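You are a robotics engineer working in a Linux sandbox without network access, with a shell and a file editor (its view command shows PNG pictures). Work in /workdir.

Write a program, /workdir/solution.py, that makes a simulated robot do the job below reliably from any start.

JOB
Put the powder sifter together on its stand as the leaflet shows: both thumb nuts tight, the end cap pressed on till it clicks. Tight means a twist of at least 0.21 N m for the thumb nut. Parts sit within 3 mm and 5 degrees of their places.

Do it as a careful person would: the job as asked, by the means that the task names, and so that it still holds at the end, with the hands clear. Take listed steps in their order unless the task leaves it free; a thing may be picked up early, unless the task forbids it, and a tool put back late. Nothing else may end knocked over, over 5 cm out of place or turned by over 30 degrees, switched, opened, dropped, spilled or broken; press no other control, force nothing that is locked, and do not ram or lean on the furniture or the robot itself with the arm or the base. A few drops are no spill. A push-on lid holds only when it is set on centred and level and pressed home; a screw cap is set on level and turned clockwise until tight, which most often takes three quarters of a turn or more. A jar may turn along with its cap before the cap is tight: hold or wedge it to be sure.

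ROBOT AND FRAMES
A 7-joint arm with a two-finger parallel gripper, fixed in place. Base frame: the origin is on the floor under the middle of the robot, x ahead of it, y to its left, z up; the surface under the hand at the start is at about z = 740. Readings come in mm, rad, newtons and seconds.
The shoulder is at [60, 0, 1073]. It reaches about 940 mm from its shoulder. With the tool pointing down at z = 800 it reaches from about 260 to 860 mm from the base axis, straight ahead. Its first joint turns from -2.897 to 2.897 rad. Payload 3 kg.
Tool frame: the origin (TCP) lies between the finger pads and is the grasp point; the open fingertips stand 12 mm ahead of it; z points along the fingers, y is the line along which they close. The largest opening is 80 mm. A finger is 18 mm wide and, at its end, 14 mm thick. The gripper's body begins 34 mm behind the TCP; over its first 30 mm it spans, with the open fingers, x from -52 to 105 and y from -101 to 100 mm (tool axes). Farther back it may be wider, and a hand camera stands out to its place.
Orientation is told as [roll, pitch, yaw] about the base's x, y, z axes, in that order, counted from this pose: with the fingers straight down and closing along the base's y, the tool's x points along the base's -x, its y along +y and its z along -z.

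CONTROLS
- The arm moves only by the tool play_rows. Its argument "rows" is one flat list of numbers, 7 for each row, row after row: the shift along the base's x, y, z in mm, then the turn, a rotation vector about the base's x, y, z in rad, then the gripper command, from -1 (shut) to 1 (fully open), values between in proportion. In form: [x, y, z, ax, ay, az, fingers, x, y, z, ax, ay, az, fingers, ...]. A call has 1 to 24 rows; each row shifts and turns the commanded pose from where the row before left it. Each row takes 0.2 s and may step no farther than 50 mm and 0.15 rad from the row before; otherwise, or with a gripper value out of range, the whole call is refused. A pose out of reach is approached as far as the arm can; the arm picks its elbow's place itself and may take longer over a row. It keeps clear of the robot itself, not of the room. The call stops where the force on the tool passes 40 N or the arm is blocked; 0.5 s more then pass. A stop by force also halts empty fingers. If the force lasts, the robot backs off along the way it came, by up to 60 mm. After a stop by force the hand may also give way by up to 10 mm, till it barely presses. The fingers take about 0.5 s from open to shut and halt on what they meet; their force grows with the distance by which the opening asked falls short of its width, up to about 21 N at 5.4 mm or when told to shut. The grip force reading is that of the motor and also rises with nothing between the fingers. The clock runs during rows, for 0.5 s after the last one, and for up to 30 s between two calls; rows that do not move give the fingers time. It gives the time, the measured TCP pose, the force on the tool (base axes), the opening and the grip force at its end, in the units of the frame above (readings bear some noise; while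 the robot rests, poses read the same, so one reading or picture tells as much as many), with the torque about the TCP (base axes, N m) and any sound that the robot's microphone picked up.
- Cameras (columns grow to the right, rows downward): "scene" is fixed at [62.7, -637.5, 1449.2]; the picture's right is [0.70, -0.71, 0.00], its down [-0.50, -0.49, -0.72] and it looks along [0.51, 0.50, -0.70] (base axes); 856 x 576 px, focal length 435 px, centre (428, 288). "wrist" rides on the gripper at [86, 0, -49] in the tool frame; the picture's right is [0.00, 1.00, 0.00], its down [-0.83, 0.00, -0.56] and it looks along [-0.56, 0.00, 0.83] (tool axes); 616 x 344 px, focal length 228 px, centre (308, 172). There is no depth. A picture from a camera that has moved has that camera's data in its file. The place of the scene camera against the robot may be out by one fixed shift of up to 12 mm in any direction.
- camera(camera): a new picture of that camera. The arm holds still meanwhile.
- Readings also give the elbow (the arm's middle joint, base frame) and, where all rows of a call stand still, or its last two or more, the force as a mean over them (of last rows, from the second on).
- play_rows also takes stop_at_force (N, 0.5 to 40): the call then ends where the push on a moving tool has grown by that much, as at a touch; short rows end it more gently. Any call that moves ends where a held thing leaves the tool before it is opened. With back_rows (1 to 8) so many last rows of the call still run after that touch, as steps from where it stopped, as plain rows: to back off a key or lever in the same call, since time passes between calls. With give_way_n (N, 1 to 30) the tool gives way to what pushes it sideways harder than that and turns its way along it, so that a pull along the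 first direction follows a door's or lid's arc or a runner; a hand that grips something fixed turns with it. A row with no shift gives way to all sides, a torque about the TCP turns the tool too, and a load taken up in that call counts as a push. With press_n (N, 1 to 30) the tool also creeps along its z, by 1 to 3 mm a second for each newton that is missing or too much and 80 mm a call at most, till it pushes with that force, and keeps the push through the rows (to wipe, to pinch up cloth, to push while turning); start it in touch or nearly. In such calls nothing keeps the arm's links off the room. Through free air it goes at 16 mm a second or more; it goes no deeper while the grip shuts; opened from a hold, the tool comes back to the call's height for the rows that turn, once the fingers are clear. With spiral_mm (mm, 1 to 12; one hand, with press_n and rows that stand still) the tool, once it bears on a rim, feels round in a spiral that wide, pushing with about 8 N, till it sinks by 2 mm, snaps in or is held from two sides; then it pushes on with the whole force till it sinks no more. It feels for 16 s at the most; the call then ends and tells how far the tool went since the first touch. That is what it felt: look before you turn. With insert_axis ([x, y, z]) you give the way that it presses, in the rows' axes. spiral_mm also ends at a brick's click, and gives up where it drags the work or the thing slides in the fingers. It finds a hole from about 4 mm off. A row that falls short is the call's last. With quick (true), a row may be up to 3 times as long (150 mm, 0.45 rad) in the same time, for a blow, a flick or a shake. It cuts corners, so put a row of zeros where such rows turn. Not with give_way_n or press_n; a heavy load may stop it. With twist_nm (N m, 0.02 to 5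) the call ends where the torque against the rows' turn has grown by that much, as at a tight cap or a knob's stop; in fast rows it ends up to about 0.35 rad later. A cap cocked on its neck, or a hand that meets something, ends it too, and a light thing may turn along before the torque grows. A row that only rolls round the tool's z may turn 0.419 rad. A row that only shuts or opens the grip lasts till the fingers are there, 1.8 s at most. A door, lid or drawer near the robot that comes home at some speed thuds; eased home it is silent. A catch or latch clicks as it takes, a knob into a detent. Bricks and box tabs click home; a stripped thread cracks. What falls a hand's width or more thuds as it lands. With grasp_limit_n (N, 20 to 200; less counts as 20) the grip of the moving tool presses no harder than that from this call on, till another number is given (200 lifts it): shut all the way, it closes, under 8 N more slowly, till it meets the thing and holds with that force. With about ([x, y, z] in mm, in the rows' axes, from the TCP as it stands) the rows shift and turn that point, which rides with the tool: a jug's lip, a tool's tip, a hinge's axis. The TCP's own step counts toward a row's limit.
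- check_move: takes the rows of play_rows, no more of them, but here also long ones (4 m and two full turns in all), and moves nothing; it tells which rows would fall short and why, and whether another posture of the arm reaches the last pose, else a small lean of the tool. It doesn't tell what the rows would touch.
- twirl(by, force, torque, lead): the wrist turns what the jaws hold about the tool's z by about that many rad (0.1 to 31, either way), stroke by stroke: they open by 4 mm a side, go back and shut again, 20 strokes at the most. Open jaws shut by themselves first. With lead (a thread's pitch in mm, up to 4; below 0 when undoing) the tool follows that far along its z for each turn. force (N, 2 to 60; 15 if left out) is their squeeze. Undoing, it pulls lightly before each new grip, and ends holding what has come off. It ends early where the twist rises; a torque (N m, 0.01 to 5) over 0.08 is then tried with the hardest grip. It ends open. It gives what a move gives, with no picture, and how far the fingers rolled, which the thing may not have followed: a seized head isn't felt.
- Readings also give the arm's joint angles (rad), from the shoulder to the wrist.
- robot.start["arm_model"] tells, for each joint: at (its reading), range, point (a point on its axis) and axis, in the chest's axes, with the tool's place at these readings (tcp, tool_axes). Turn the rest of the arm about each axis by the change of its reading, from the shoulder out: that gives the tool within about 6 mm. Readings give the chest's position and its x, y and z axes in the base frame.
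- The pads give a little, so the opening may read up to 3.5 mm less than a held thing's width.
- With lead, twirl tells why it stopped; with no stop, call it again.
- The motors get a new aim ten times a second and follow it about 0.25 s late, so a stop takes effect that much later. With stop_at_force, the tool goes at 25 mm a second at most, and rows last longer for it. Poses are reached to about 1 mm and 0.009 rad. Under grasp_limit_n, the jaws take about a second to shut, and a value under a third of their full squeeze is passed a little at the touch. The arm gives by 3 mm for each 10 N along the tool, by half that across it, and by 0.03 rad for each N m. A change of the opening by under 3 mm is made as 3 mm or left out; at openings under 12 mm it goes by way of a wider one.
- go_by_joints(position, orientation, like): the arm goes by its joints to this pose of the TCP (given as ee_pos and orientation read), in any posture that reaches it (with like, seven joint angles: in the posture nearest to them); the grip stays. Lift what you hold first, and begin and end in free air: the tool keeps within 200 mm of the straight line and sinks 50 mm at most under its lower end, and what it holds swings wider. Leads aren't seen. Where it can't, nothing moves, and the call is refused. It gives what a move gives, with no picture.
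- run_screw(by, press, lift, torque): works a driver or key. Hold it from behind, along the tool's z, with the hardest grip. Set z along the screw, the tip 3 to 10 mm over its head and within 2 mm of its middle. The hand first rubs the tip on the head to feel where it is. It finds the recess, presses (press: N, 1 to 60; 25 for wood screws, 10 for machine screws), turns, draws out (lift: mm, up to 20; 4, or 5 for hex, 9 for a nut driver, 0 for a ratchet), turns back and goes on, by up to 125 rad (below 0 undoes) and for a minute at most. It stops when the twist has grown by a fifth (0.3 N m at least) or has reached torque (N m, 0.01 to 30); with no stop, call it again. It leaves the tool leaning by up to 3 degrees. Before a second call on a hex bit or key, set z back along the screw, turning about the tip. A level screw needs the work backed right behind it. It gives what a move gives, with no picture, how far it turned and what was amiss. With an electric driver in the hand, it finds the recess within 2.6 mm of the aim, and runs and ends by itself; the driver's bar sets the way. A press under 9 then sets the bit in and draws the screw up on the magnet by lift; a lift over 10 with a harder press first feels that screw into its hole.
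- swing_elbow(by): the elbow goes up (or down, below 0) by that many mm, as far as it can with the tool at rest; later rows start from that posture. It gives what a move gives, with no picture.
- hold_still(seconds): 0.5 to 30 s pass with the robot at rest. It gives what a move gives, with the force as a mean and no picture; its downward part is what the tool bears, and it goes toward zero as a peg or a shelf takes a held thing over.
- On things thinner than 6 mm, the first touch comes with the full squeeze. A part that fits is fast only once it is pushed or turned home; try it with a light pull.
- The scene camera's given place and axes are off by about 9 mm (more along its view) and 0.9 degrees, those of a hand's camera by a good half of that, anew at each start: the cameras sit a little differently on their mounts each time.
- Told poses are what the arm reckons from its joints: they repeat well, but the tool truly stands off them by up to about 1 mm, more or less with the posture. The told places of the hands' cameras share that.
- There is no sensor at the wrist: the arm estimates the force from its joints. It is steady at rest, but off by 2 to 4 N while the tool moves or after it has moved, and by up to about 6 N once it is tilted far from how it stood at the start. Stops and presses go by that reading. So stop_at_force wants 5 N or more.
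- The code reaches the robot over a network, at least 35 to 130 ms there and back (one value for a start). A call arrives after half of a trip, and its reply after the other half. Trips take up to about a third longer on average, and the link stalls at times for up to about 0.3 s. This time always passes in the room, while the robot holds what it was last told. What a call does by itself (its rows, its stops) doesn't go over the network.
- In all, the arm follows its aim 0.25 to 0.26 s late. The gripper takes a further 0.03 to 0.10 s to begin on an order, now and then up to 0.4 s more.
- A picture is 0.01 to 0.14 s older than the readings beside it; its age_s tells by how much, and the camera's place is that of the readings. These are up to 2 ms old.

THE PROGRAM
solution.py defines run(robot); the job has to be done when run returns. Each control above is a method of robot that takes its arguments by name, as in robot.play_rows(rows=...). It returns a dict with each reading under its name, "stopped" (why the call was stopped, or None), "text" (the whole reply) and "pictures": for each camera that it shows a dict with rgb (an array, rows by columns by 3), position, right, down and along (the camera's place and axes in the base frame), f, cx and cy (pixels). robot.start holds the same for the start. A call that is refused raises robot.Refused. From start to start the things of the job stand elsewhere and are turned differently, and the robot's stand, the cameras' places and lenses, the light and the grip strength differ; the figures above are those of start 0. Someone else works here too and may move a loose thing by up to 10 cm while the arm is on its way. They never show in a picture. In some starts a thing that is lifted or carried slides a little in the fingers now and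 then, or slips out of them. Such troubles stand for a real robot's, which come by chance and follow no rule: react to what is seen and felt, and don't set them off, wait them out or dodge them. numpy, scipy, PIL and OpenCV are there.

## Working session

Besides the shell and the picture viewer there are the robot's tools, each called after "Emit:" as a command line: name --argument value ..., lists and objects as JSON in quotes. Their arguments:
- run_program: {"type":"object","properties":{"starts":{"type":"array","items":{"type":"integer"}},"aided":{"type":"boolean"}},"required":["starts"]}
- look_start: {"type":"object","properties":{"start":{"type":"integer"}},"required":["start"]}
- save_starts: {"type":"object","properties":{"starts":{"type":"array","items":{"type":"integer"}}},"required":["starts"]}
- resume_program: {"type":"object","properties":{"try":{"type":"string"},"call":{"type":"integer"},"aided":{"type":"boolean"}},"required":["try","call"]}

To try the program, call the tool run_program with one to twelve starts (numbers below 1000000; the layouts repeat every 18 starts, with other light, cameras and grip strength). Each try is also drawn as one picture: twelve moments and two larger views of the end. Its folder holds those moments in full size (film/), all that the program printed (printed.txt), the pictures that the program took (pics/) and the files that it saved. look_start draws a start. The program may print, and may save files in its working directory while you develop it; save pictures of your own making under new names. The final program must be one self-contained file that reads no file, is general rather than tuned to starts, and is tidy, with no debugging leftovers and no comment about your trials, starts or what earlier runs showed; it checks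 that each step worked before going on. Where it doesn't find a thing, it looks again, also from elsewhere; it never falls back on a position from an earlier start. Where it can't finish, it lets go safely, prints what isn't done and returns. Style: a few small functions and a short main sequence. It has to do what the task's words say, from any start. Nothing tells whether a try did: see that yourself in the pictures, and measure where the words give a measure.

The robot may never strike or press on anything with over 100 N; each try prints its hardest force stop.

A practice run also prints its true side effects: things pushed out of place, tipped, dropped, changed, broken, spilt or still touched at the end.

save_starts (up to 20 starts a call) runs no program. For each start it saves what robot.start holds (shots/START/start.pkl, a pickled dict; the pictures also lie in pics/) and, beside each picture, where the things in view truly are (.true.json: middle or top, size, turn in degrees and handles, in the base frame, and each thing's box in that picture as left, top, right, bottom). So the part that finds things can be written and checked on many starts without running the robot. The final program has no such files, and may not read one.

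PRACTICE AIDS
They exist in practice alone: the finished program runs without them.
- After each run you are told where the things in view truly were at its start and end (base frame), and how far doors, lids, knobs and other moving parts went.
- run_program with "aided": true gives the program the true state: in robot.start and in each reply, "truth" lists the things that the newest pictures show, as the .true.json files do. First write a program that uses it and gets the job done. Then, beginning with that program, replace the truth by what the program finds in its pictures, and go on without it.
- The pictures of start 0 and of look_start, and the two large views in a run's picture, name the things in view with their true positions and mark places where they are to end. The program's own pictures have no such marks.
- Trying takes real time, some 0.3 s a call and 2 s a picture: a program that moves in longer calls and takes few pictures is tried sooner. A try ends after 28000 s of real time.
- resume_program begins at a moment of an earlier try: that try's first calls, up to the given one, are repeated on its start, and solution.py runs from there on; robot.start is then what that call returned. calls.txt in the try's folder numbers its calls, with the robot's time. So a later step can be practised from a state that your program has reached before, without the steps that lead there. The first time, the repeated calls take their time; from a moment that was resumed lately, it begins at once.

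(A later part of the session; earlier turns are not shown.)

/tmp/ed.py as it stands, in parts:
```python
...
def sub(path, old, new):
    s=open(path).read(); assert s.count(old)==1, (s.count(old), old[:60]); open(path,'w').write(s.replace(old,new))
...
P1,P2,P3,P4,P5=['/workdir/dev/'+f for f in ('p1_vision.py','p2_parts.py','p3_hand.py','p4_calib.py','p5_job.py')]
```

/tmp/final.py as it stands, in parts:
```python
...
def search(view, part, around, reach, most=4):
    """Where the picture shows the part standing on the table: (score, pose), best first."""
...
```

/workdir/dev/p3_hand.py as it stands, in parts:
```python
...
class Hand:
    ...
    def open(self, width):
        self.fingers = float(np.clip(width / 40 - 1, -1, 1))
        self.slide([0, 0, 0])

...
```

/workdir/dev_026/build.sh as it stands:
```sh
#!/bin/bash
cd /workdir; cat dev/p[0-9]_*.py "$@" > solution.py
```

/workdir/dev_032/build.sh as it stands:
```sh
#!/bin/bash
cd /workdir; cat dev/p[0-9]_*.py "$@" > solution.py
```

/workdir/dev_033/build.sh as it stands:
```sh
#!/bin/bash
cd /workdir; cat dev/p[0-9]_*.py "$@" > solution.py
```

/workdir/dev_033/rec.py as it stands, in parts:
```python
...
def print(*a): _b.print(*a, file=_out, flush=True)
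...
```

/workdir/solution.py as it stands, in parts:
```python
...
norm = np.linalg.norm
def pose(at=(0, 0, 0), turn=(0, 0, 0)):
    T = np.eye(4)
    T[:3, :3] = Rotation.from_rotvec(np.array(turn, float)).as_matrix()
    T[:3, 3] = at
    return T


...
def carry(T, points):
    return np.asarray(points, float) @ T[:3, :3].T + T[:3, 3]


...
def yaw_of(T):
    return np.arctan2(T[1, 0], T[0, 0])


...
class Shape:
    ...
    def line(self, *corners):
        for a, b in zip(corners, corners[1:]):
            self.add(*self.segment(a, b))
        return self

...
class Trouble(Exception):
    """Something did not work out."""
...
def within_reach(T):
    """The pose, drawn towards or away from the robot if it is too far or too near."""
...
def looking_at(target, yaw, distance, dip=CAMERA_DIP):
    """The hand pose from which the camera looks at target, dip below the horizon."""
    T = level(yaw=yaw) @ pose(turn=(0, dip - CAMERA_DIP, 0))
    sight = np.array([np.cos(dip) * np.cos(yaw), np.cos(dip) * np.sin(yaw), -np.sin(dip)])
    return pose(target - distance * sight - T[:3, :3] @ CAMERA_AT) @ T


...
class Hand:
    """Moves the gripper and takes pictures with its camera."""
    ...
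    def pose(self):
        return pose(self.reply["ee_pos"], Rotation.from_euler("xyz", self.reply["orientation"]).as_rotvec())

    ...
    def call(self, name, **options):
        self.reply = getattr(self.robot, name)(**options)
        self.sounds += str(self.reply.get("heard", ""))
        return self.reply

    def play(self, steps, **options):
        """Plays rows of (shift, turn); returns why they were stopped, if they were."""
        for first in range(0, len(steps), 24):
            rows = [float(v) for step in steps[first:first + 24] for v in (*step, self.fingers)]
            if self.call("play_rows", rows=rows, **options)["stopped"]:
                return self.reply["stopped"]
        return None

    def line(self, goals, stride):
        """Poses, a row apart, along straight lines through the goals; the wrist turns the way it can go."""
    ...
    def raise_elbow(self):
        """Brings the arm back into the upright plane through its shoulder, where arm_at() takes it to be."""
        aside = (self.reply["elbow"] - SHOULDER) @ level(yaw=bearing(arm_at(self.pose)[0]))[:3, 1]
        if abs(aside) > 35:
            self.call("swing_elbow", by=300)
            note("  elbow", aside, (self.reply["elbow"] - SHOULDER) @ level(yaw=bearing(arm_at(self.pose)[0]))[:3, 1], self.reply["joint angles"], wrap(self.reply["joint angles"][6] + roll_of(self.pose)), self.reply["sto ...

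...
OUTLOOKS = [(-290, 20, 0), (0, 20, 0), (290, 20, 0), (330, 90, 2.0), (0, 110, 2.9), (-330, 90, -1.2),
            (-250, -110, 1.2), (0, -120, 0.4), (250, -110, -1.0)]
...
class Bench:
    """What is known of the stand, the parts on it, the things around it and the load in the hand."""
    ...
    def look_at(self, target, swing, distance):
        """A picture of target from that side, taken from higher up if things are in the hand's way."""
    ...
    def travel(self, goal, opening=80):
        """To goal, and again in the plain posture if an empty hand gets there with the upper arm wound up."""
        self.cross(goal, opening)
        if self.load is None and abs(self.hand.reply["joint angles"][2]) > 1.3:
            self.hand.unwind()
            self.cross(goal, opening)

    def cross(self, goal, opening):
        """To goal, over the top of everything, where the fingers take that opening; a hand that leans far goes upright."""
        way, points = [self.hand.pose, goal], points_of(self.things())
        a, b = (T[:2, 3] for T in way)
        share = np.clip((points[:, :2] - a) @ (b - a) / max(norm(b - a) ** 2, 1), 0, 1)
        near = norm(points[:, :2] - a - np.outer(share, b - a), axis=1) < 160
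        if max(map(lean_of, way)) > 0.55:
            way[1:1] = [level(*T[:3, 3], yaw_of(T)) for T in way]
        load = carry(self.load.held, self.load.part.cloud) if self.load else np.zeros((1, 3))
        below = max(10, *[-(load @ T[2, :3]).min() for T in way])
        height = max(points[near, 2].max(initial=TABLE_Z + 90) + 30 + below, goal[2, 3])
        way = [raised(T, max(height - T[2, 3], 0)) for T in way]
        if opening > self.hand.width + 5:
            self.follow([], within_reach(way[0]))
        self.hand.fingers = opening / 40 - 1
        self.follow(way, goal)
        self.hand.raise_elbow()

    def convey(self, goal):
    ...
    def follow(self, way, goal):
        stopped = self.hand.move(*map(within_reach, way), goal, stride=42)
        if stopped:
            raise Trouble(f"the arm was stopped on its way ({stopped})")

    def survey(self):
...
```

```bash
cd /workdir; cat > /tmp/oor.py <<'E'
import pickle,glob,re
for r in sorted(glob.glob('runs/02[3-9]_*')+glob.glob('runs/03[0-6]_*')):
    try: L=pickle.load(open(r+'/rec.pkl','rb'))
    except Exception: continue
    for i,(n,kw,x) in enumerate(L):
        t=x.get('text','')
        if 'out of reach' in t or 'fell short' in t or 'falls short' in t:
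            print(r[5:],i,len(kw.get('rows',[]))//7,x['stopped'],re.search(r'(out of reach|fell short|falls short).*',t).group(0)[40:210])
    keys=set(k for n,kw,x in L for k in x)
print(keys)
L=pickle.load(open('runs/036_start181/rec.pkl','rb')); print({k:v for k,v in L[50][2].items() if k not in('pictures',)})
E
python3 /tmp/oor.py
```

```text
023_start103 140 0 None rm can: row 1
023_start109 15 0 None rm can: row 1
023_start109 18 0 None rm can: row 1
023_start109 23 0 None rm can: row 1
023_start109 26 0 None rm can: row 1
023_start109 28 24 None rm can: row 13 (row 13: the arm is stretched; short by 9.0 mm and 0.105 rad)
023_start109 29 9 None rm can: row 1 (row 1: the arm is stretched; short by 11.0 mm and 0.122 rad)
023_start109 58 0 None rm can: row 1
023_start109 60 24 None rm can: row 13 (row 13: the arm is stretched; short by 7.0 mm and 0.087 rad)
023_start109 61 9 None rm can: row 1 (row 1: the arm is stretched; short by 9.0 mm and 0.105 rad)
023_start109 71 0 None rm can: row 1
023_start109 79 0 None rm can: row 1
023_start109 84 0 None rm can: row 1
023_start109 95 0 None rm can: row 1
023_start109 113 24 None rm can: row 13 (row 13: the arm is stretched; short by 6.0 mm and 0.07 rad)
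023_start109 114 9 None rm can: row 1 (row 1: the arm is stretched; short by 7.0 mm and 0.07 rad)
023_start109 126 0 None rm can: row 1
023_start109 129 0 None rm can: row 1
023_start109 140 0 None rm can: row 1
023_start109 153 0 None rm can: row 1
023_start109 156 0 None rm can: row 1
023_start109 160 24 None rm can: row 13 (row 13: the arm is stretched; short by 6.0 mm and 0.07 rad)
023_start109 161 9 None rm can: row 1 (row 1: the arm is stretched; short by 11.0 mm and 0.122 rad)
023_start109 168 0 None rm can: row 1
023_start109 174 0 None rm can: row 1
023_start109 177 0 None rm can: row 1
023_start109 185 0 None rm can: row 1
023_start109 189 0 None rm can: row 1
023_start109 206 0 None rm can: row 1
023_start109 209 0 None rm can: row 1
023_start109 224 24 None rm can: row 13 (row 13: the arm is stretched; short by 8.0 mm and 0.087 rad)
023_start109 225 9 None rm can: row 1 (row 1: the arm is stretched; short by 10.0 mm and 0.105 rad)
023_start109 239 0 None rm can: row 1
023_start109 243 0 None rm can: row 1
023_start109 248 0 None rm can: row 1
023_start109 257 0 None rm can: row 1
023_start109 263 24 None rm can: row 13 (row 13: the arm is stretched; short by 9.0 mm and 0.087 rad)
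023_start109 264 9 None rm can: row 1 (row 1: the arm is stretched; short by 10.0 mm and 0.105 rad)
023_start109 271 0 None rm can: row 1
023_start109 277 0 None rm can: row 1
023_start109 280 0 None rm can: row 1
023_start109 284 0 None rm can: row 1
023_start109 289 0 None rm can: row 1
023_start109 300 0 None rm can: row 1
023_start112 24 24 None rm can: row 13 (row 13: the arm is stretched; short by 6.0 mm and 0.07 rad)
023_start112 25 9 None rm can: row 1 (row 1: the arm is stretched; short by 11.0 mm and 0.122 rad)
023_start112 72 24 None rm can: row 13 (row 13: the arm is stretched; short by 9.0 mm and 0.105 rad)
023_start112 73 9 None rm can: row 1 (row 1: the arm is stretched; short by 10.0 mm and 0.105 rad)
023_start112 80 0 None rm can: row 1
023_start112 86 0 None rm can: row 1
023_start112 89 0 None rm can: row 1
023_start112 134 0 None rm can: row 1
023_start112 203 0 None rm can: row 1
023_start112 260 0 None rm can: row 1
023_start113 24 24 None rm can: row 15 (row 15: the arm is stretched; short by 7.0 mm and 0.07 rad)
023_start113 25 9 None rm can: row 1 (row 1: the arm is stretched; short by 10.0 mm and 0.105 rad)
023_start113 32 0 None rm can: row 1
023_start113 46 0 None rm can: row 1
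023_start113 207 0 None rm can: row 1
023_start113 249 0 None rm can: row 1
023_start113 278 0 None rm can: row 1
023_start118 23 0 None rm can: row 1
023_start118 25 24 None rm can: row 13 (row 13: the arm is stretched; short by 6.0 mm and 0.07 rad)
023_start118 26 9 None rm can: row 1 (row 1: the arm is stretched; short by 11.0 mm and 0.122 rad)
023_start118 41 0 None rm can: row 1
023_start118 152 0 None rm can: row 1
023_start118 162 0 None rm can: row 1
023_start118 173 0 None rm can: row 1
023_start118 184 0 None rm can: row 1
023_start118 219 0 None rm can: row 1
023_start118 280 0 None rm can: row 1
023_start118 298 0 None rm can: row 1
023_start118 303 0 None rm can: row 1
023_start123 15 0 None rm can: row 1
023_start123 24 0 None rm can: row 1
023_start123 71 0 None rm can: row 1
023_start123 96 0 None rm can: row 1
023_start123 158 0 None rm can: row 1
023_start123 177 0 None rm can: row 1
023_start123 215 0 None rm can: row 1
025_start124 15 0 None rm can: row 1
025_start124 24 0 None rm can: row 1
025_start124 26 24 None rm can: row 19 (row 19: the arm is stretched; short by 12.0 mm and 0.122 rad)
025_start124 27 9 None rm can: row 1 (row 1: the arm is stretched; short by 7.0 mm and 0.07 rad)
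025_start124 73 0 None rm can: row 1
025_start124 101 0 None rm can: row 1
025_start124 130 24 None rm can: row 19 (row 19: the arm is stretched; short by 13.0 mm and 0.14 rad)
025_start124 131 9 None rm can: row 1 (row 1: the arm is stretched; short by 7.0 mm and 0.07 rad)
025_start124 135 0 None rm can: row 1
025_start124 142 0 None rm can: row 1
025_start124 164 24 None rm can: row 19 (row 19: the arm is stretched; short by 14.0 mm and 0.14 rad)
025_start124 165 9 None rm can: row 1 (row 1: the arm is stretched; short by 7.0 mm and 0.07 rad)
025_start124 169 0 None rm can: row 1
025_start124 174 0 None rm can: row 1
025_start124 200 24 None rm can: row 19 (row 19: the arm is stretched; short by 13.0 mm and 0.122 rad)
025_start124 201 9 None rm can: row 1 (row 1: the arm is stretched; short by 7.0 mm and 0.07 rad)
025_start124 215 0 None rm can: row 1
025_start124 232 0 None rm can: row 1
025_start124 258 0 None rm can: row 1
025_start124 296 0 None rm can: row 1
025_start124 342 0 None rm can: row 1
025_start124 344 24 None rm can: row 19 (row 19: the arm is stretched; short by 14.0 mm and 0.14 rad)
025_start124 345 9 None rm can: row 1 (row 1: the arm is stretched; short by 7.0 mm and 0.07 rad)
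025_start124 359 0 None rm can: row 1
025_start124 363 0 None rm can: row 1
025_start124 378 0 None rm can: row 1
025_start124 383 0 None rm can: row 1
025_start124 397 24 None rm can: row 19 (row 19: the arm is stretched; short by 13.0 mm and 0.14 rad)
025_start124 398 9 None rm can: row 1 (row 1: the arm is stretched; short by 7.0 mm and 0.07 rad)
025_start124 406 0 None rm can: row 1
025_start124 450 0 None rm can: row 1
025_start125 30 0 None rm can: row 1
025_start125 33 0 None rm can: row 1
025_start125 101 0 None rm can: row 1
025_start125 121 0 None rm can: row 1
025_start125 156 0 None rm can: row 1
025_start125 162 0 None rm can: row 1
025_start125 167 0 None rm can: row 1
025_start125 187 0 None rm can: row 1
025_start125 221 0 None rm can: row 1
025_start125 229 0 None rm can: row 1
025_start125 284 0 None rm can: row 1
025_start125 287 0 None rm can: row 1
025_start125 314 0 None rm can: row 1
025_start125 317 0 None rm can: row 1
025_start125 327 0 None rm can: row 1
025_start125 335 0 None rm can: row 1
025_start125 342 0 None rm can: row 1
025_start125 346 0 None rm can: row 1
025_start125 368 0 None rm can: row 1
025_start125 381 0 None rm can: row 1
025_start125 399 0 None rm can: row 1
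025_start125 403 0 None rm can: row 1
025_start125 425 0 None rm can: row 1
025_start125 436 0 None rm can: row 1
025_start125 447 0 None rm can: row 1
025_start125 455 0 None rm can: row 1
025_start125 460 0 None rm can: row 1
025_start125 463 0 None rm can: row 1
025_start125 467 0 None rm can: row 1
025_start125 493 0 None rm can: row 1
025_start125 498 0 None rm can: row 1
025_start125 519 0 None rm can: row 1
025_start125 541 0 None rm can: row 1
025_start125 544 0 None rm can: row 1
025_start125 547 0 None rm can: row 1
025_start126 15 0 None rm can: row 1
025_start126 25 24 None rm can: row 13 (row 13: the arm is stretched; short by 12.0 mm and 0.14 rad)
025_start126 26 9 None rm can: row 1 (row 1: the arm is stretched; short by 10.0 mm and 0.122 rad)
025_start126 86 24 None rm can: row 13 (row 13: the arm is stretched; short by 12.0 mm and 0.14 rad)
025_start126 87 9 None rm can: row 1 (row 1: the arm is stretched; short by 11.0 mm and 0.122 rad)
025_start126 101 0 None rm can: row 1
025_start126 125 24 None rm can: row 13 (row 13: the arm is stretched; short by 12.0 mm and 0.14 rad)
025_start126 126 9 None rm can: row 1 (row 1: the arm is stretched; short by 11.0 mm and 0.122 rad)
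025_start126 140 0 None rm can: row 1
025_start126 165 24 None rm can: row 12 (row 12: the arm is stretched; short by 3.0 mm and 0.035 rad)
025_start126 166 9 None rm can: row 1 (row 1: the arm is stretched; short by 11.0 mm and 0.122 rad)
025_start126 178 0 None rm can: row 1
025_start126 181 0 None rm can: row 1
025_start128 32 0 None rm can: row 1
025_start128 89 0 None rm can: row 1
025_start128 92 0 None rm can: row 1
025_start128 100 0 None rm can: row 1
025_start128 155 0 None rm can: row 1
025_start128 163 0 None rm can: row 1
025_start128 165 22 None rm can: row 21 (row 21: the arm is stretched; short by 10.0 mm and 0.0 rad)
025_start128 167 3 None rm can: row 3 (row 3: the arm is stretched; short by 10.0 mm and 0.0 rad)
025_start128 168 1 None rm can: row 1 (row 1: the arm is stretched; short by 8.0 mm and 0.0 rad)
025_start128 169 1 None rm can: row 1 (row 1: the arm is stretched; short by 6.0 mm and 0.0 rad)
025_start128 190 0 None rm can: row 1
025_start128 198 0 None rm can: row 1
025_start128 200 22 None rm can: row 21 (row 21: the arm is stretched; short by 10.0 mm and 0.0 rad)
025_start128 202 3 None rm can: row 3 (row 3: the arm is stretched; short by 20.0 mm and 0.0 rad)
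025_start128 203 1 None rm can: row 1 (row 1: the arm is stretched; short by 10.0 mm and 0.0 rad)
025_start128 204 1 None rm can: row 1 (row 1: the arm is stretched; short by 8.0 mm and 0.0 rad)
025_start128 225 0 None rm can: row 1
025_start128 233 0 None rm can: row 1
025_start128 235 22 None rm can: row 21 (row 21: the arm is stretched; short by 10.0 mm and 0.0 rad)
025_start128 237 3 None rm can: row 3 (row 3: the arm is stretched; short by 20.0 mm and 0.0 rad)
025_start128 238 1 None rm can: row 1 (row 1: the arm is stretched; short by 10.0 mm and 0.0 rad)
025_start128 239 1 None rm can: row 1 (row 1: the arm is stretched; short by 9.0 mm and 0.0 rad)
025_start128 260 0 None rm can: row 1
025_start128 268 0 None rm can: row 1
025_start128 270 22 None rm can: row 21 (row 21: the arm is stretched; short by 20.0 mm and 0.0 rad)
025_start128 272 4 None rm can: row 4 (row 4: the arm is stretched; short by 17.0 mm and 0.0 rad)
025_start128 273 1 None rm can: row 1 (row 1: the arm is stretched; short by 9.0 mm and 0.0 rad)
025_start128 274 1 None rm can: row 1 (row 1: the arm is stretched; short by 7.0 mm and 0.0 rad)
025_start128 295 0 None rm can: row 1
025_start128 303 0 None rm can: row 1
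025_start128 305 22 None rm can: row 21 (row 21: the arm is stretched; short by 10.0 mm and 0.0 rad)
025_start128 307 3 None rm can: row 3 (row 3: the arm is stretched; short by 20.0 mm and 0.0 rad)
025_start128 308 2 None rm can: row 1 (row 1: the arm is stretched; short by 7.0 mm and 0.0 rad)
025_start128 309 1 None rm can: row 1 (row 1: the arm is stretched; short by 10.0 mm and 0.0 rad)
025_start129 24 24 None rm can: row 15 (row 15: the arm is stretched; short by 7.0 mm and 0.07 rad)
025_start129 25 9 None rm can: row 1 (row 1: the arm is stretched; short by 10.0 mm and 0.105 rad)
025_start129 98 24 None rm can: row 15 (row 15: the arm is stretched; short by 9.0 mm and 0.105 rad)
025_start129 99 9 None rm can: row 1 (row 1: the arm is stretched; short by 10.0 mm and 0.105 rad)
025_start129 106 0 None rm can: row 1
025_start129 116 0 None rm can: row 1
025_start129 131 0 None rm can: row 1
025_start129 195 0 None rm can: row 1
025_start129 219 0 None rm can: row 1
025_start129 221 24 None rm can: row 15 (row 15: the arm is stretched; short by 11.0 mm and 0.122 rad)
025_start129 222 9 None rm can: row 1 (row 1: the arm is stretched; short by 10.0 mm and 0.105 rad)
025_start129 236 0 None rm can: row 1
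025_start129 284 0 None rm can: row 1
025_start129 286 24 None rm can: row 15 (row 15: the arm is stretched; short by 9.0 mm and 0.087 rad)
025_start129 287 9 None rm can: row 1 (row 1: the arm is stretched; short by 11.0 mm and 0.122 rad)
025_start132 15 0 None rm can: row 1
025_start132 24 0 None rm can: row 1
025_start132 26 24 None rm can: row 17 (row 17: the arm is stretched; short by 12.0 mm and 0.122 rad)
025_start132 27 9 None rm can: row 1 (row 1: the arm is stretched; short by 7.0 mm and 0.07 rad)
025_start132 53 0 None rm can: row 1
025_start132 62 0 None rm can: row 1
025_start132 64 24 None rm can: row 17 (row 17: the arm is stretched; short by 13.0 mm and 0.14 rad)
025_start132 65 9 None rm can: row 1 (row 1: the arm is stretched; short by 9.0 mm and 0.105 rad)
025_start132 139 0 None rm can: row 1
025_start132 164 24 None rm can: row 17 (row 17: the arm is stretched; short by 12.0 mm and 0.122 rad)
025_start132 165 9 None rm can: row 1 (row 1: the arm is stretched; short by 10.0 mm and 0.105 rad)
025_start132 172 0 None rm can: row 1
025_start132 180 0 None rm can: row 1
025_start132 195 0 None rm can: row 1
025_start132 200 0 None rm can: row 1
025_start132 205 0 None rm can: row 1
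025_start132 223 0 None rm can: row 1
025_start132 227 24 None rm can: row 17 (row 17: the arm is stretched; short by 12.0 mm and 0.122 rad)
025_start132 228 9 None rm can: row 1 (row 1: the arm is stretched; short by 10.0 mm and 0.105 rad)
025_start132 233 0 None rm can: row 1
025_start132 236 0 None rm can: row 1
025_start132 242 0 None rm can: row 1
025_start132 245 0 None rm can: row 1
025_start132 253 0 None rm can: row 1
025_start132 264 0 None rm can: row 1
025_start132 269 0 None rm can: row 1
025_start132 290 24 None rm can: row 17 (row 17: the arm is stretched; short by 11.0 mm and 0.122 rad)
025_start132 291 9 None rm can: row 1 (row 1: the arm is stretched; short by 10.0 mm and 0.105 rad)
025_start132 298 0 None rm can: row 1
025_start132 306 0 None rm can: row 1
025_start132 321 0 None rm can: row 1
025_start132 330 0 None rm can: row 1
025_start132 351 24 None rm can: row 17 (row 17: the arm is stretched; short by 11.0 mm and 0.105 rad)
025_start132 352 9 None rm can: row 1 (row 1: the arm is stretched; short by 11.0 mm and 0.105 rad)
025_start132 359 0 None rm can: row 1
025_start132 367 0 None rm can: row 1
025_start132 386 0 None rm can: row 1
025_start132 396 0 None rm can: row 1
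025_start132 399 0 None rm can: row 1
025_start132 413 24 None rm can: row 17 (row 17: the arm is stretched; short by 12.0 mm and 0.122 rad)
025_start132 414 9 None rm can: row 1 (row 1: the arm is stretched; short by 11.0 mm and 0.122 rad)
025_start132 428 0 None rm can: row 1
025_start132 436 0 None rm can: row 1
025_start132 447 0 None rm can: row 1
025_start132 452 0 None rm can: row 1
025_start132 458 0 None rm can: row 1
025_start132 461 0 None rm can: row 1
025_start134 15 0 None rm can: row 1
025_start134 111 0 None rm can: row 1
025_start134 132 0 None rm can: row 1
025_start134 138 0 None rm can: row 1
025_start134 158 0 None rm can: row 1
025_start134 163 0 None rm can: row 1
025_start134 167 0 None rm can: row 1
025_start134 181 0 None rm can: row 1
< truncated lines 264-608 >
...rt by 4.0 mm and 0.0 rad)
028_start140 467 11 None rm can: row 5 (row 5: the arm is stretched; short by 4.0 mm and 0.0 rad)
028_start140 471 1 None rm can: row 1 (row 1: the arm is stretched; short by 4.0 mm and 0.0 rad)
028_start140 472 1 None rm can: row 1 (row 1: the arm is stretched; short by 4.0 mm and 0.0 rad)
028_start140 474 1 None rm can: row 1 (row 1: the arm is stretched; short by 5.0 mm and 0.017 rad)
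028_start140 491 0 None rm can: row 1
028_start140 603 0 None rm can: row 1
028_start140 606 0 None rm can: row 1
028_start140 624 0 None rm can: row 1
028_start140 629 0 None rm can: row 1
029_start140 15 0 None rm can: row 1
029_start140 24 0 None rm can: row 1
029_start140 26 24 None rm can: row 13 (row 13: the arm is stretched; short by 7.0 mm and 0.07 rad)
029_start140 27 9 None rm can: row 1 (row 1: the arm is stretched; short by 10.0 mm and 0.122 rad)
029_start140 64 0 None rm can: row 1
029_start140 76 0 None rm can: row 1
029_start140 86 0 None rm can: row 1
029_start140 107 0 None rm can: row 1
029_start140 132 0 None rm can: row 1
029_start140 145 0 None rm can: row 1
029_start140 147 24 None rm can: row 13 (row 13: the arm is stretched; short by 6.0 mm and 0.07 rad)
029_start140 148 9 None rm can: row 1 (row 1: the arm is stretched; short by 10.0 mm and 0.122 rad)
030_start140 12 24 None rm can: row 13 (row 13: the arm is stretched; short by 7.0 mm and 0.07 rad)
030_start140 13 9 None rm can: row 1 (row 1: the arm is stretched; short by 10.0 mm and 0.105 rad)
030_start140 26 0 None rm can: row 1
030_start140 30 24 None rm can: row 13 (row 13: the arm is stretched; short by 6.0 mm and 0.07 rad)
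030_start140 31 9 None rm can: row 1 (row 1: the arm is stretched; short by 11.0 mm and 0.122 rad)
030_start140 38 0 None rm can: row 1
030_start140 44 0 None rm can: row 1
030_start140 47 0 None rm can: row 1
030_start140 50 0 None rm can: row 1
030_start140 60 0 None rm can: row 1
030_start140 68 0 None rm can: row 1
030_start140 82 0 None rm can: row 1
030_start140 90 0 None rm can: row 1
030_start140 113 0 None rm can: row 1
030_start140 137 0 None rm can: row 1
030_start140 139 24 None rm can: row 13 (row 13: the arm is stretched; short by 6.0 mm and 0.07 rad)
030_start140 140 9 None rm can: row 1 (row 1: the arm is stretched; short by 10.0 mm and 0.122 rad)
030_start140 147 0 None rm can: row 1
030_start140 150 0 None rm can: row 1
031_start140 12 24 None rm can: row 13 (row 13: the arm is stretched; short by 6.0 mm and 0.07 rad)
031_start140 13 9 None rm can: row 1 (row 1: the arm is stretched; short by 10.0 mm and 0.122 rad)
031_start140 20 0 None rm can: row 1
031_start140 34 24 None rm can: row 13 (row 13: the arm is stretched; short by 6.0 mm and 0.07 rad)
031_start140 35 9 None rm can: row 1 (row 1: the arm is stretched; short by 10.0 mm and 0.105 rad)
031_start140 42 0 None rm can: row 1
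031_start140 45 0 None rm can: row 1
031_start140 48 0 None rm can: row 1
031_start140 63 0 None rm can: row 1
031_start140 81 0 None rm can: row 1
032_start150 30 0 None rm can: row 1
032_start150 39 0 None rm can: row 1
032_start150 63 0 None rm can: row 1
032_start150 145 0 None rm can: row 1
032_start150 159 0 None rm can: row 1
032_start150 168 0 None rm can: row 1
032_start150 170 24 None rm can: row 17 (row 17: the arm is stretched; short by 12.0 mm and 0.122 rad)
032_start150 171 9 None rm can: row 1 (row 1: the arm is stretched; short by 11.0 mm and 0.105 rad)
032_start150 196 0 None rm can: row 1
032_start150 217 0 None rm can: row 1
032_start150 249 0 None rm can: row 1
032_start151 24 24 None rm can: row 19 (row 19: the arm is stretched; short by 14.0 mm and 0.14 rad)
032_start151 25 9 None rm can: row 1 (row 1: the arm is stretched; short by 7.0 mm and 0.07 rad)
032_start151 211 0 None rm can: row 1
032_start151 278 0 None rm can: row 1
032_start152 15 0 None rm can: row 1
032_start152 33 0 None rm can: row 1
032_start152 47 0 None rm can: row 1
032_start152 57 0 None rm can: row 1
032_start152 223 0 None rm can: row 1
032_start152 259 0 None rm can: row 1
032_start152 279 0 None rm can: row 1
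032_start153 15 0 None rm can: row 1
032_start153 84 0 None rm can: row 1
032_start153 141 0 None rm can: row 1
032_start153 165 0 None rm can: row 1
032_start153 178 0 None rm can: row 1
032_start153 214 0 None rm can: row 1
032_start153 221 0 None rm can: row 1
032_start153 226 0 None rm can: row 1
032_start153 270 0 None rm can: row 1
032_start153 316 0 None rm can: row 1
032_start154 23 0 None rm can: row 1
032_start154 25 24 None rm can: row 13 (row 13: the arm is stretched; short by 7.0 mm and 0.07 rad)
032_start154 26 9 None rm can: row 1 (row 1: the arm is stretched; short by 9.0 mm and 0.105 rad)
032_start154 43 0 None rm can: row 1
032_start154 70 0 None rm can: row 1
032_start154 188 0 None rm can: row 1
032_start154 213 0 None rm can: row 1
032_start154 224 0 None rm can: row 1
032_start154 249 0 None rm can: row 1
032_start154 270 0 None rm can: row 1
032_start154 275 0 None rm can: row 1
032_start154 308 0 None rm can: row 1
032_start155 18 0 None rm can: row 1
032_start155 28 24 None rm can: row 19 (row 19: the arm is stretched; short by 13.0 mm and 0.14 rad)
032_start155 29 9 None rm can: row 1 (row 1: the arm is stretched; short by 7.0 mm and 0.07 rad)
032_start155 58 0 None rm can: row 1
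032_start155 141 0 None rm can: row 1
032_start155 240 0 None rm can: row 1
032_start155 245 0 None rm can: row 1
032_start155 269 0 None rm can: row 1
032_start155 280 0 None rm can: row 1
032_start156 24 24 None rm can: row 17 (row 17: the arm is stretched; short by 13.0 mm and 0.14 rad)
032_start156 25 9 None rm can: row 1 (row 1: the arm is stretched; short by 10.0 mm and 0.105 rad)
032_start156 28 0 None rm can: row 1
032_start156 40 0 None rm can: row 1
032_start156 49 0 None rm can: row 1
032_start156 72 0 None rm can: row 1
032_start156 91 24 None rm can: row 17 (row 17: the arm is stretched; short by 12.0 mm and 0.122 rad)
032_start156 92 9 None rm can: row 1 (row 1: the arm is stretched; short by 10.0 mm and 0.105 rad)
032_start156 99 0 None rm can: row 1
032_start156 170 0 None rm can: row 1
032_start156 231 0 None rm can: row 1
032_start156 276 0 None rm can: row 1
032_start157 24 24 None rm can: row 21 (row 21: the arm is stretched; short by 8.0 mm and 0.07 rad)
032_start157 43 0 None rm can: row 1
032_start157 55 0 None rm can: row 1
032_start157 162 0 None rm can: row 1
033_start158 15 0 None rm can: row 1
033_start158 24 0 None rm can: row 1
033_start158 26 24 None rm can: row 13 (row 13: the arm is stretched; short by 6.0 mm and 0.07 rad)
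033_start158 27 9 None rm can: row 1 (row 1: the arm is stretched; short by 9.0 mm and 0.105 rad)
033_start158 63 0 None rm can: row 1
033_start158 73 0 None rm can: row 1
033_start158 83 0 None rm can: row 1
033_start158 104 0 None rm can: row 1
033_start158 140 0 None rm can: row 1
033_start158 152 0 None rm can: row 1
033_start158 163 0 None rm can: row 1
033_start158 174 0 None rm can: row 1
033_start158 209 0 None rm can: row 1
033_start158 221 0 None rm can: row 1
033_start158 256 0 None rm can: row 1
033_start158 268 0 None rm can: row 1
033_start159 15 0 None rm can: row 1
033_start159 24 0 None rm can: row 1
033_start159 94 0 None rm can: row 1
033_start159 136 0 None rm can: row 1
033_start159 182 0 None rm can: row 1
033_start159 217 0 None rm can: row 1
033_start160 15 0 None rm can: row 1
033_start160 24 0 None rm can: row 1
033_start160 71 0 None rm can: row 1
033_start160 164 0 None rm can: row 1
033_start160 214 0 None rm can: row 1
033_start161 30 0 None rm can: row 1
033_start161 33 0 None rm can: row 1
033_start161 215 0 None rm can: row 1
033_start162 24 24 None rm can: row 12 (row 12: the arm is stretched; short by 3.0 mm and 0.035 rad)
033_start162 25 9 None rm can: row 1 (row 1: the arm is stretched; short by 11.0 mm and 0.122 rad)
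033_start162 94 0 None rm can: row 1
033_start162 96 24 None rm can: row 13 (row 13: the arm is stretched; short by 12.0 mm and 0.14 rad)
033_start162 97 9 None rm can: row 1 (row 1: the arm is stretched; short by 11.0 mm and 0.122 rad)
033_start162 150 0 None rm can: row 1
033_start162 152 24 None rm can: row 13 (row 13: the arm is stretched; short by 12.0 mm and 0.14 rad)
033_start162 153 9 None rm can: row 1 (row 1: the arm is stretched; short by 11.0 mm and 0.122 rad)
033_start162 158 0 None rm can: row 1
033_start162 161 0 None rm can: row 1
033_start162 164 0 None rm can: row 1
033_start162 185 24 None rm can: row 13 (row 13: the arm is stretched; short by 13.0 mm and 0.14 rad)
033_start162 186 9 None rm can: row 1 (row 1: the arm is stretched; short by 11.0 mm and 0.122 rad)
033_start162 191 0 None rm can: row 1
033_start162 194 0 None rm can: row 1
033_start162 284 0 None rm can: row 1
033_start162 286 24 None rm can: row 13 (row 13: the arm is stretched; short by 12.0 mm and 0.14 rad)
033_start162 287 9 None rm can: row 1 (row 1: the arm is stretched; short by 10.0 mm and 0.105 rad)
033_start162 304 0 None rm can: row 1
033_start162 326 24 None rm can: row 13 (row 13: the arm is stretched; short by 12.0 mm and 0.14 rad)
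033_start162 327 9 None rm can: row 1 (row 1: the arm is stretched; short by 10.0 mm and 0.105 rad)
033_start162 337 0 None rm can: row 1
033_start162 349 0 None rm can: row 1
033_start162 458 0 None rm can: row 1
033_start163 15 0 None rm can: row 1
033_start163 18 0 None rm can: row 1
033_start163 23 0 None rm can: row 1
033_start163 28 0 None rm can: row 1
033_start163 41 0 None rm can: row 1
033_start163 62 0 None rm can: row 1
033_start163 97 0 None rm can: row 1
033_start163 203 0 None rm can: row 1
033_start163 215 0 None rm can: row 1
033_start163 243 0 None rm can: row 1
033_start163 255 0 None rm can: row 1
033_start163 312 0 None rm can: row 1
033_start163 330 0 None rm can: row 1
033_start164 32 0 None rm can: row 1
033_start164 211 0 None rm can: row 1
033_start164 258 0 None rm can: row 1
033_start165 23 0 None rm can: row 1
033_start165 25 24 None rm can: row 15 (row 15: the arm is stretched; short by 7.0 mm and 0.07 rad)
033_start165 26 9 None rm can: row 1 (row 1: the arm is stretched; short by 10.0 mm and 0.105 rad)
033_start165 72 0 None rm can: row 1
033_start165 138 0 None rm can: row 1
033_start165 149 0 None rm can: row 1
033_start165 174 0 None rm can: row 1
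033_start165 218 0 None rm can: row 1
033_start166 23 0 None rm can: row 1
033_start166 25 24 None rm can: row 13 (row 13: the arm is stretched; short by 9.0 mm and 0.105 rad)
033_start166 26 9 None rm can: row 1 (row 1: the arm is stretched; short by 11.0 mm and 0.122 rad)
033_start166 171 0 None rm can: row 1
033_start166 223 0 None rm can: row 1
033_start166 260 0 None rm can: row 1
033_start166 273 0 None rm can: row 1
033_start166 285 0 None rm can: row 1
033_start167 76 0 None rm can: row 1
033_start167 86 0 None rm can: row 1
033_start167 206 0 None rm can: row 1
033_start167 218 0 None rm can: row 1
033_start167 249 0 None rm can: row 1
033_start167 281 0 None rm can: row 1
033_start168 15 0 None rm can: row 1
033_start168 24 0 None rm can: row 1
033_start168 26 24 None rm can: row 17 (row 17: the arm is stretched; short by 11.0 mm and 0.105 rad)
033_start168 27 9 None rm can: row 1 (row 1: the arm is stretched; short by 10.0 mm and 0.105 rad)
033_start168 78 0 None rm can: row 1
033_start168 170 0 None rm can: row 1
033_start168 193 0 None rm can: row 1
033_start168 235 0 None rm can: row 1
033_start169 15 0 None rm can: row 1
033_start169 24 0 None rm can: row 1
033_start169 26 24 None rm can: row 19 (row 19: the arm is stretched; short by 13.0 mm and 0.14 rad)
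033_start169 27 9 None rm can: row 1 (row 1: the arm is stretched; short by 7.0 mm and 0.07 rad)
033_start169 32 0 None rm can: row 1
033_start169 48 0 None rm can: row 1
033_start169 58 0 None rm can: row 1
033_start169 206 0 None rm can: row 1
033_start169 258 0 None rm can: row 1
033_start169 268 0 None rm can: row 1
035_start181 23 0 None rm can: row 1
035_start181 25 24 None rm can: row 13 (row 13: the arm is stretched; short by 9.0 mm and 0.105 rad)
035_start181 26 9 None rm can: row 1 (row 1: the arm is stretched; short by 11.0 mm and 0.122 rad)
035_start181 75 0 None rm can: row 1
035_start181 153 0 None rm can: row 1
035_start181 166 0 None rm can: row 1
035_start181 256 0 None rm can: row 1
035_start181 278 0 None rm can: row 1
036_start181 13 24 None rm can: row 13 (row 13: the arm is stretched; short by 9.0 mm and 0.105 rad)
036_start181 14 9 None rm can: row 1 (row 1: the arm is stretched; short by 11.0 mm and 0.122 rad)
036_start181 34 24 None rm can: row 13 (row 13: the arm is stretched; short by 6.0 mm and 0.07 rad)
036_start181 35 9 None rm can: row 1 (row 1: the arm is stretched; short by 11.0 mm and 0.122 rad)
036_start181 50 24 None rm can: row 8 (row 8: the arm is stretched; short by 3.0 mm and 0.052 rad)
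036_start181 51 9 None rm can: row 2 (row 2: the arm is stretched; short by 3.0 mm and 0.052 rad)
036_start181 52 23 None rm can: row 1 (row 1: the arm is stretched; short by 4.0 mm and 0.052 rad)
036_start181 53 22 None rm can: row 1 (row 1: the arm is stretched; short by 5.0 mm and 0.087 rad)
036_start181 55 3 None rm can: row 3 (row 3: the arm is stretched; short by 20.0 mm and 0.0 rad)
036_start181 67 24 None rm can: row 13 (row 13: the arm is stretched; short by 8.0 mm and 0.087 rad)
036_start181 68 9 None rm can: row 1 (row 1: the arm is stretched; short by 10.0 mm and 0.105 rad)
{'ft_force', 'stopped', 'stopped in row 9', 'stopped in row 22', 'taken', 'ee_pos', 'wrist_torque', 'arm_model', 'joint angles', 'pictures', 'chest position', 'out of reach, approached as far as the arm can', 'orientation', 'mean force', "joints allow a turn about the tool's z of", 'chest axes', 'grip_force', 'text', 'elbow', 'gripper_width', 'clock'}
{'stopped': None, 'text': "clock: 323.9\nee_pos: [285.6, 757.6, 901.4]\norientation: [0.007, 0.098, 0.642]\nft_force: [1.0, 2.2, 3.8]\nwrist_torque: [-0.3, -0.07, 0.18]\ngripper_width: 0.0\ngrip_force: 24.0\njoint angles: [1.328, 1.255, -0.222, 0.485, 0.272, 1.492, 0.574]\nelbow: [155.9, 310.9, 1095.1]\nout of reach, approached as far as the arm can: row 8 (row 8: the arm is stretched; short by 3.0 mm and 0.052 rad)\njoints allow a turn about the tool's z of: [1.571, -4.189]\nchest position: [-0.0, 0.1, 1073.1]\nchest axes: [[1.0, 0.0, 0.0], [0.0, 1.0, 0.0], [0.0, 0.0, 1.0]]", 'clock': 323.9, 'ee_pos': [285.6, 757.6, 901.4], 'orientation': [0.007, 0.098, 0.642], 'ft_force': [1.0, 2.2, 3.8], 'wrist_torque': [-0.3, -0.07, 0.18], 'gripper_width': 0.0, 'grip_force': 24.0, 'joint angles': [1.328, 1.255, -0.222, 0.485, 0.272, 1.492, 0.574], 'elbow':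 [155.9, 310.9, 1095.1], 'out of reach, approached as far as the arm can': 'row 8 (row 8: the arm is stretched; short by 3.0 mm and 0.052 rad)', "joints allow a turn about the tool's z of": [1.571, -4.189], 'chest position': [-0.0, 0.1, 1073.1], 'chest axes': [[1.0, 0.0, 0.0], [0.0, 1.0, 0.0], [0.0, 0.0, 1.0]]}
```

```bash
cd /workdir; cat > /tmp/oor.py <<'E'
import pickle,glob,re,collections,sys
K='out of reach, approached as far as the arm can'
C=collections.Counter(); other=[]
for r in sorted(sum((glob.glob(p) for p in sys.argv[1:]),[])):
    try: L=pickle.load(open(r+'/rec.pkl','rb'))
    except Exception: continue
    for i,(n,kw,x) in enumerate(L):
        if K in x and n=='play_rows':
            rows=len(kw['rows'])//7; m=re.search(r'row (\d+): (.*?); short',x[K]); at=int(m.group(1)) if m else 0
            C[m.group(2) if m else x[K][:30]]+=1
            if rows-at>4 and not (rows==24 and 12<=at<=21) and not(rows==9 and at<=2): other.append((r[5:],i,rows,at))
print(C); print(len(other),other[:25])
E
python3 /tmp/oor.py 'runs/02[3-9]_*' 'runs/03[0-6]_*'
```

```text
Counter({'the arm is stretched': 238})
14 [('027_start141', 458, 24, 7), ('027_start141', 459, 11, 2), ('027_start141', 461, 24, 1), ('027_start141', 464, 24, 2), ('027_start141', 465, 23, 1), ('027_start141', 466, 23, 1), ('027_start148', 231, 10, 2), ('028_start140', 431, 15, 7), ('028_start140', 440, 10, 5), ('028_start140', 449, 9, 3), ('028_start140', 467, 11, 5), ('036_start181', 50, 24, 8), ('036_start181', 52, 23, 1), ('036_start181', 53, 22, 1)]
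```

```bash
cd /workdir; cat > /tmp/e5.py <<'E'
exec(open('/tmp/ed.py').read())
sub(P3, '''        """Plays rows of (shift, turn); returns why they were stopped, if they were."""''', '''        """Plays rows of (shift, turn) as far as the arm reaches; returns why they were stopped, if they were."""''')
sub(P3, '''            if self.call("play_rows", rows=rows, **options)["stopped"]:
''', '''            if self.call("play_rows", rows=rows, **options)["stopped"] or "out of reach" in self.reply["text"]:
''')
sub(P5, '''        self.follow(way, goal)
        self.hand.raise_elbow()
''', '''        self.follow(self.hand.line(way, 42)[1:], goal)
        self.hand.raise_elbow()
''')
sub(P5, '''        if stopped:
            raise Trouble(f"the arm was stopped on its way ({stopped})")
''', '''        if stopped or norm((self.hand.pose - goal)[:3, 3]) > 40:
            raise Trouble(f"the arm was stopped on its way ({stopped or 'out of reach'})")
''')
E
python3 /tmp/e5.py; cat > dev/x_survey.py <<'E'


# ---- dev harness: the whole survey, and looks at far spots
def run(robot):
    bench = Bench(Hand(robot))
    out = yaw_of(bench.stand) + np.pi / 2
    for x, y, swing in OUTLOOKS[3:]:
        bench.travel(within_reach(looking_at(carry(bench.stand, (x, y, 0)), out + swing, 400, np.radians(72))))
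    far = max(bench.loose, key=lambda t: norm(t.pose[:2, 3]))
    for swing in (2.9, 0.8, -1.3):
        bench.look_at(far.pose[:3, 3], swing, 220)
    print("done")
E
dev/build.sh dev/x_survey.py dev/rec.py; python3 -c "import ast;ast.parse(open('solution.py').read())"
```

```text
(no output)
```

Emit:
run_program --starts '[162,163,165,168,169,158]'

```text
start 162: the program ran to its end; ended at 161 s after 48 calls; force stops 0; side effects: none; picture: runs/037_start162/film.png
truly, at the start (base frame, mm): catch cup middle [488.0, -234.0, 770.0], turned 143.0 degrees; hopper cradle middle [792.0, -119.0, 746.0], turned 26.0 degrees; sifter hopper middle [616.0, -91.0, 776.0], turned -55.0 degrees; sieve disc middle [316.0, -409.0, 759.0], turned -107.0 degrees; sifter paddle middle [352.0, -531.0, 788.0], turned -126.0 degrees; bridge bar middle [566.0, -616.0, 746.0], turned 81.0 degrees; sifter crank middle [468.0, -508.0, 759.0], turned 80.0 degrees; thumb nut middle [412.0, -363.0, 748.0], turned -26.0 degrees; thumb nut middle [643.0, -408.0, 748.0], turned -103.0 degrees; end cap middle [424.0, -452.0, 748.0], turned -51.0 degrees
truly, at the end (base frame, mm): catch cup middle [488.0, -234.0, 770.0], turned 143.0 degrees; hopper cradle middle [792.0, -119.0, 746.0], turned 26.0 degrees; sifter hopper middle [616.0, -91.0, 776.0], turned -55.0 degrees; sieve disc middle [316.0, -409.0, 759.0], turned -107.0 degrees; sifter paddle middle [352.0, -531.0, 788.0], turned -126.0 degrees; bridge bar middle [566.0, -616.0, 746.0], turned 81.0 degrees; sifter crank middle [468.0, -508.0, 759.0], turned 80.0 degrees; thumb nut middle [412.0, -363.0, 748.0], turned -26.0 degrees; thumb nut middle [643.0, -408.0, 748.0], turned -103.0 degrees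; end cap middle [424.0, -452.0, 748.0], turned -51.0 degrees; peg block middle [352.0, -531.0, 754.0], turned -126.0 degrees; sealed citric acid tub middle [559.0, -898.0, 804.0], turned -135.0 degrees; leaflet middle [885.0, -432.0, 873.0], turned -138.0 degrees

start 163: the program ran to its end; ended at 113 s after 38 calls; force stops 0; side effects: none; picture: runs/037_start163/film.png
truly, at the start (base frame, mm): catch cup middle [421.0, 673.0, 770.0], turned -94.0 degrees; hopper cradle middle [255.0, 817.0, 746.0], turned -38.0 degrees; sifter hopper middle [89.0, 770.0, 776.0], turned 24.0 degrees; sieve disc middle [504.0, 587.0, 759.0], turned -55.0 degrees; sifter paddle middle [672.0, 343.0, 788.0], turned -74.0 degrees; bridge bar middle [600.0, 495.0, 746.0], turned -124.0 degrees; sifter crank middle [460.0, 332.0, 759.0], turned -121.0 degrees; thumb nut middle [136.0, 523.0, 748.0], turned 13.0 degrees; thumb nut middle [268.0, 391.0, 748.0], turned -84.0 degrees; end cap middle [644.0, 407.0, 748.0], turned -45.0 degrees
truly, at the end (base frame, mm): catch cup middle [421.0, 673.0, 770.0], turned -94.0 degrees; hopper cradle middle [255.0, 817.0, 746.0], turned -38.0 degrees; sifter hopper middle [89.0, 770.0, 776.0], turned 24.0 degrees; sieve disc middle [504.0, 587.0, 759.0], turned -55.0 degrees; sifter paddle middle [672.0, 343.0, 788.0], turned -74.0 degrees; bridge bar middle [600.0, 495.0, 746.0], turned -124.0 degrees; sifter crank middle [460.0, 332.0, 759.0], turned -121.0 degrees; thumb nut middle [268.0, 391.0, 748.0], turned -84.0 degrees; end cap middle [644.0, 407.0, 748.0], turned -45.0 degrees; sealed baking soda tub middle [304.0, 1138.0, 804.0], turned -45.0 degrees; leaflet middle [621.0, 812.0, 873.0],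 turned -42.0 degrees

start 165: the program ran to its end; ended at 169 s after 51 calls; force stops 0; side effects: none; picture: runs/037_start165/film.png
truly, at the start (base frame, mm): catch cup middle [418.0, 542.0, 770.0], turned -122.0 degrees; hopper cradle middle [230.0, 729.0, 746.0], turned 177.0 degrees; sifter hopper middle [91.0, 636.0, 776.0], turned 146.0 degrees; sieve disc middle [454.0, 396.0, 759.0], turned 65.0 degrees; sifter paddle middle [515.0, 271.0, 788.0], turned -50.0 degrees; bridge bar middle [618.0, 309.0, 746.0], turned 152.0 degrees; sifter crank middle [401.0, 300.0, 759.0], turned 45.0 degrees; thumb nut middle [318.0, 265.0, 748.0], turned 37.0 degrees; thumb nut middle [363.0, 362.0, 748.0], turned 169.0 degrees; end cap middle [160.0, 435.0, 748.0], turned 35.0 degrees
truly, at the end (base frame, mm): catch cup middle [418.0, 542.0, 770.0], turned -122.0 degrees; hopper cradle middle [230.0, 729.0, 746.0], turned 177.0 degrees; sifter hopper middle [91.0, 636.0, 776.0], turned 146.0 degrees; sieve disc middle [454.0, 396.0, 759.0], turned 65.0 degrees; sifter paddle middle [515.0, 271.0, 788.0], turned -50.0 degrees; bridge bar middle [618.0, 309.0, 746.0], turned 152.0 degrees; sifter crank middle [401.0, 300.0, 759.0], turned 45.0 degrees; thumb nut middle [318.0, 265.0, 748.0], turned 37.0 degrees; thumb nut middle [363.0, 362.0, 748.0], turned 169.0 degrees; end cap middle [160.0, 435.0, 748.0], turned 35.0 degrees; leaflet middle [507.0, 813.0, 873.0], turned -33.0 degrees; sealed baking soda tub middle [233.0, 1138.0, 804.0], turned -45.0 degrees

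start 168: the program ran to its end; ended at 164 s after 50 calls; force stops 0; side effects: none; picture: runs/037_start168/film.png
truly, at the start (base frame, mm): catch cup middle [176.0, 517.0, 770.0], turned 179.0 degrees; hopper cradle middle [229.0, 724.0, 746.0], turned -50.0 degrees; sifter hopper middle [51.0, 666.0, 776.0], turned -109.0 degrees; sieve disc middle [511.0, 486.0, 759.0], turned 171.0 degrees; sifter paddle middle [453.0, 266.0, 788.0], turned -14.0 degrees; bridge bar middle [694.0, 418.0, 746.0], turned 173.0 degrees; sifter crank middle [432.0, 667.0, 759.0], turned -36.0 degrees; thumb nut middle [189.0, 424.0, 748.0], turned 80.0 degrees; thumb nut middle [531.0, 371.0, 748.0], turned 19.0 degrees; end cap middle [327.0, 301.0, 748.0], turned 141.0 degrees; peg block middle [453.0, 266.0, 754.0], turned -14.0 degrees
truly, at the end (base frame, mm): catch cup middle [176.0, 517.0, 770.0], turned 179.0 degrees; hopper cradle middle [229.0, 724.0, 746.0], turned -50.0 degrees; sifter hopper middle [51.0, 666.0, 776.0], turned -109.0 degrees; sieve disc middle [511.0, 486.0, 759.0], turned 171.0 degrees; sifter paddle middle [453.0, 266.0, 788.0], turned -14.0 degrees; bridge bar middle [694.0, 418.0, 746.0], turned 173.0 degrees; sifter crank middle [432.0, 667.0, 759.0], turned -36.0 degrees; thumb nut middle [189.0, 424.0, 748.0], turned 80.0 degrees; thumb nut middle [531.0, 371.0, 748.0], turned 19.0 degrees; end cap middle [327.0, 301.0, 748.0], turned 141.0 degrees; sealed citric acid tub middle [933.0, 453.0, 804.0], turned -45.0 degrees; peg block middle [453.0, 266.0, 754.0], turned -14.0 degrees; leaflet middle [577.0, 775.0, 873.0], turned -41.0 degrees

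start 169: the program ran to its end; ended at 166 s after 49 calls; force stops 0; side effects: none; picture: runs/037_start169/film.png
truly, at the start (base frame, mm): catch cup middle [263.0, 378.0, 770.0], turned -90.0 degrees; hopper cradle middle [359.0, 671.0, 746.0], turned 159.0 degrees; sifter hopper middle [181.0, 464.0, 776.0], turned -80.0 degrees; sieve disc middle [396.0, 254.0, 759.0], turned 29.0 degrees; sifter paddle middle [572.0, 336.0, 788.0], turned -80.0 degrees; bridge bar middle [621.0, 448.0, 746.0], turned -55.0 degrees; sifter crank middle [458.0, 193.0, 759.0], turned -142.0 degrees; thumb nut middle [149.0, 754.0, 748.0], turned 39.0 degrees; thumb nut middle [521.0, 410.0, 748.0], turned 27.0 degrees; end cap middle [613.0, 217.0, 748.0], turned 2.0 degrees; peg block middle [572.0, 336.0, 754.0], turned -80.0 degrees
truly, at the end (base frame, mm): catch cup middle [263.0, 378.0, 770.0], turned -90.0 degrees; hopper cradle middle [359.0, 671.0, 746.0], turned 159.0 degrees; sifter hopper middle [181.0, 464.0, 776.0], turned -80.0 degrees; sieve disc middle [396.0, 254.0, 759.0], turned 29.0 degrees; sifter paddle middle [572.0, 336.0, 788.0], turned -80.0 degrees; bridge bar middle [621.0, 448.0, 746.0], turned -55.0 degrees; sifter crank middle [458.0, 193.0, 759.0], turned -142.0 degrees; thumb nut middle [149.0, 754.0, 748.0], turned 39.0 degrees; thumb nut middle [521.0, 410.0, 748.0], turned 27.0 degrees; end cap middle [613.0, 217.0, 748.0], turned 2.0 degrees; sealed baking soda tub middle [304.0, 1068.0, 804.0], turned -45.0 degrees

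start 158: the program ran to its end; ended at 147 s after 46 calls; force stops 0; side effects: none; picture: runs/037_start158/film.png
truly, at the start (base frame, mm): catch cup middle [257.0, 689.0, 770.0], turned 75.0 degrees; hopper cradle middle [43.0, 720.0, 746.0], turned 47.0 degrees; sifter hopper middle [63.0, 557.0, 776.0], turned -175.0 degrees; sieve disc middle [418.0, 255.0, 759.0], turned -43.0 degrees; sifter paddle middle [442.0, 372.0, 788.0], turned -46.0 degrees; bridge bar middle [571.0, 403.0, 746.0], turned 111.0 degrees; sifter crank middle [419.0, 504.0, 759.0], turned -108.0 degrees; thumb nut middle [237.0, 450.0, 748.0], turned -49.0 degrees; thumb nut middle [176.0, 492.0, 748.0], turned 47.0 degrees; end cap middle [359.0, 436.0, 748.0], turned 9.0 degrees; peg block middle [442.0, 372.0, 754.0], turned -46.0 degrees
truly, at the end (base frame, mm): catch cup middle [257.0, 689.0, 770.0], turned 75.0 degrees; hopper cradle middle [43.0, 720.0, 746.0], turned 47.0 degrees; sieve disc middle [418.0, 255.0, 759.0], turned -43.0 degrees; bridge bar middle [571.0, 403.0, 746.0], turned 111.0 degrees; sifter crank middle [419.0, 504.0, 759.0], turned -108.0 degrees; thumb nut middle [237.0, 450.0, 748.0], turned -49.0 degrees; thumb nut middle [176.0, 492.0, 748.0], turned 47.0 degrees; end cap middle [359.0, 436.0, 748.0], turned 9.0 degrees; leaflet middle [558.0, 705.0, 873.0], turned -57.0 degrees; peg block middle [442.0, 372.0, 754.0], turned -46.0 degrees
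```

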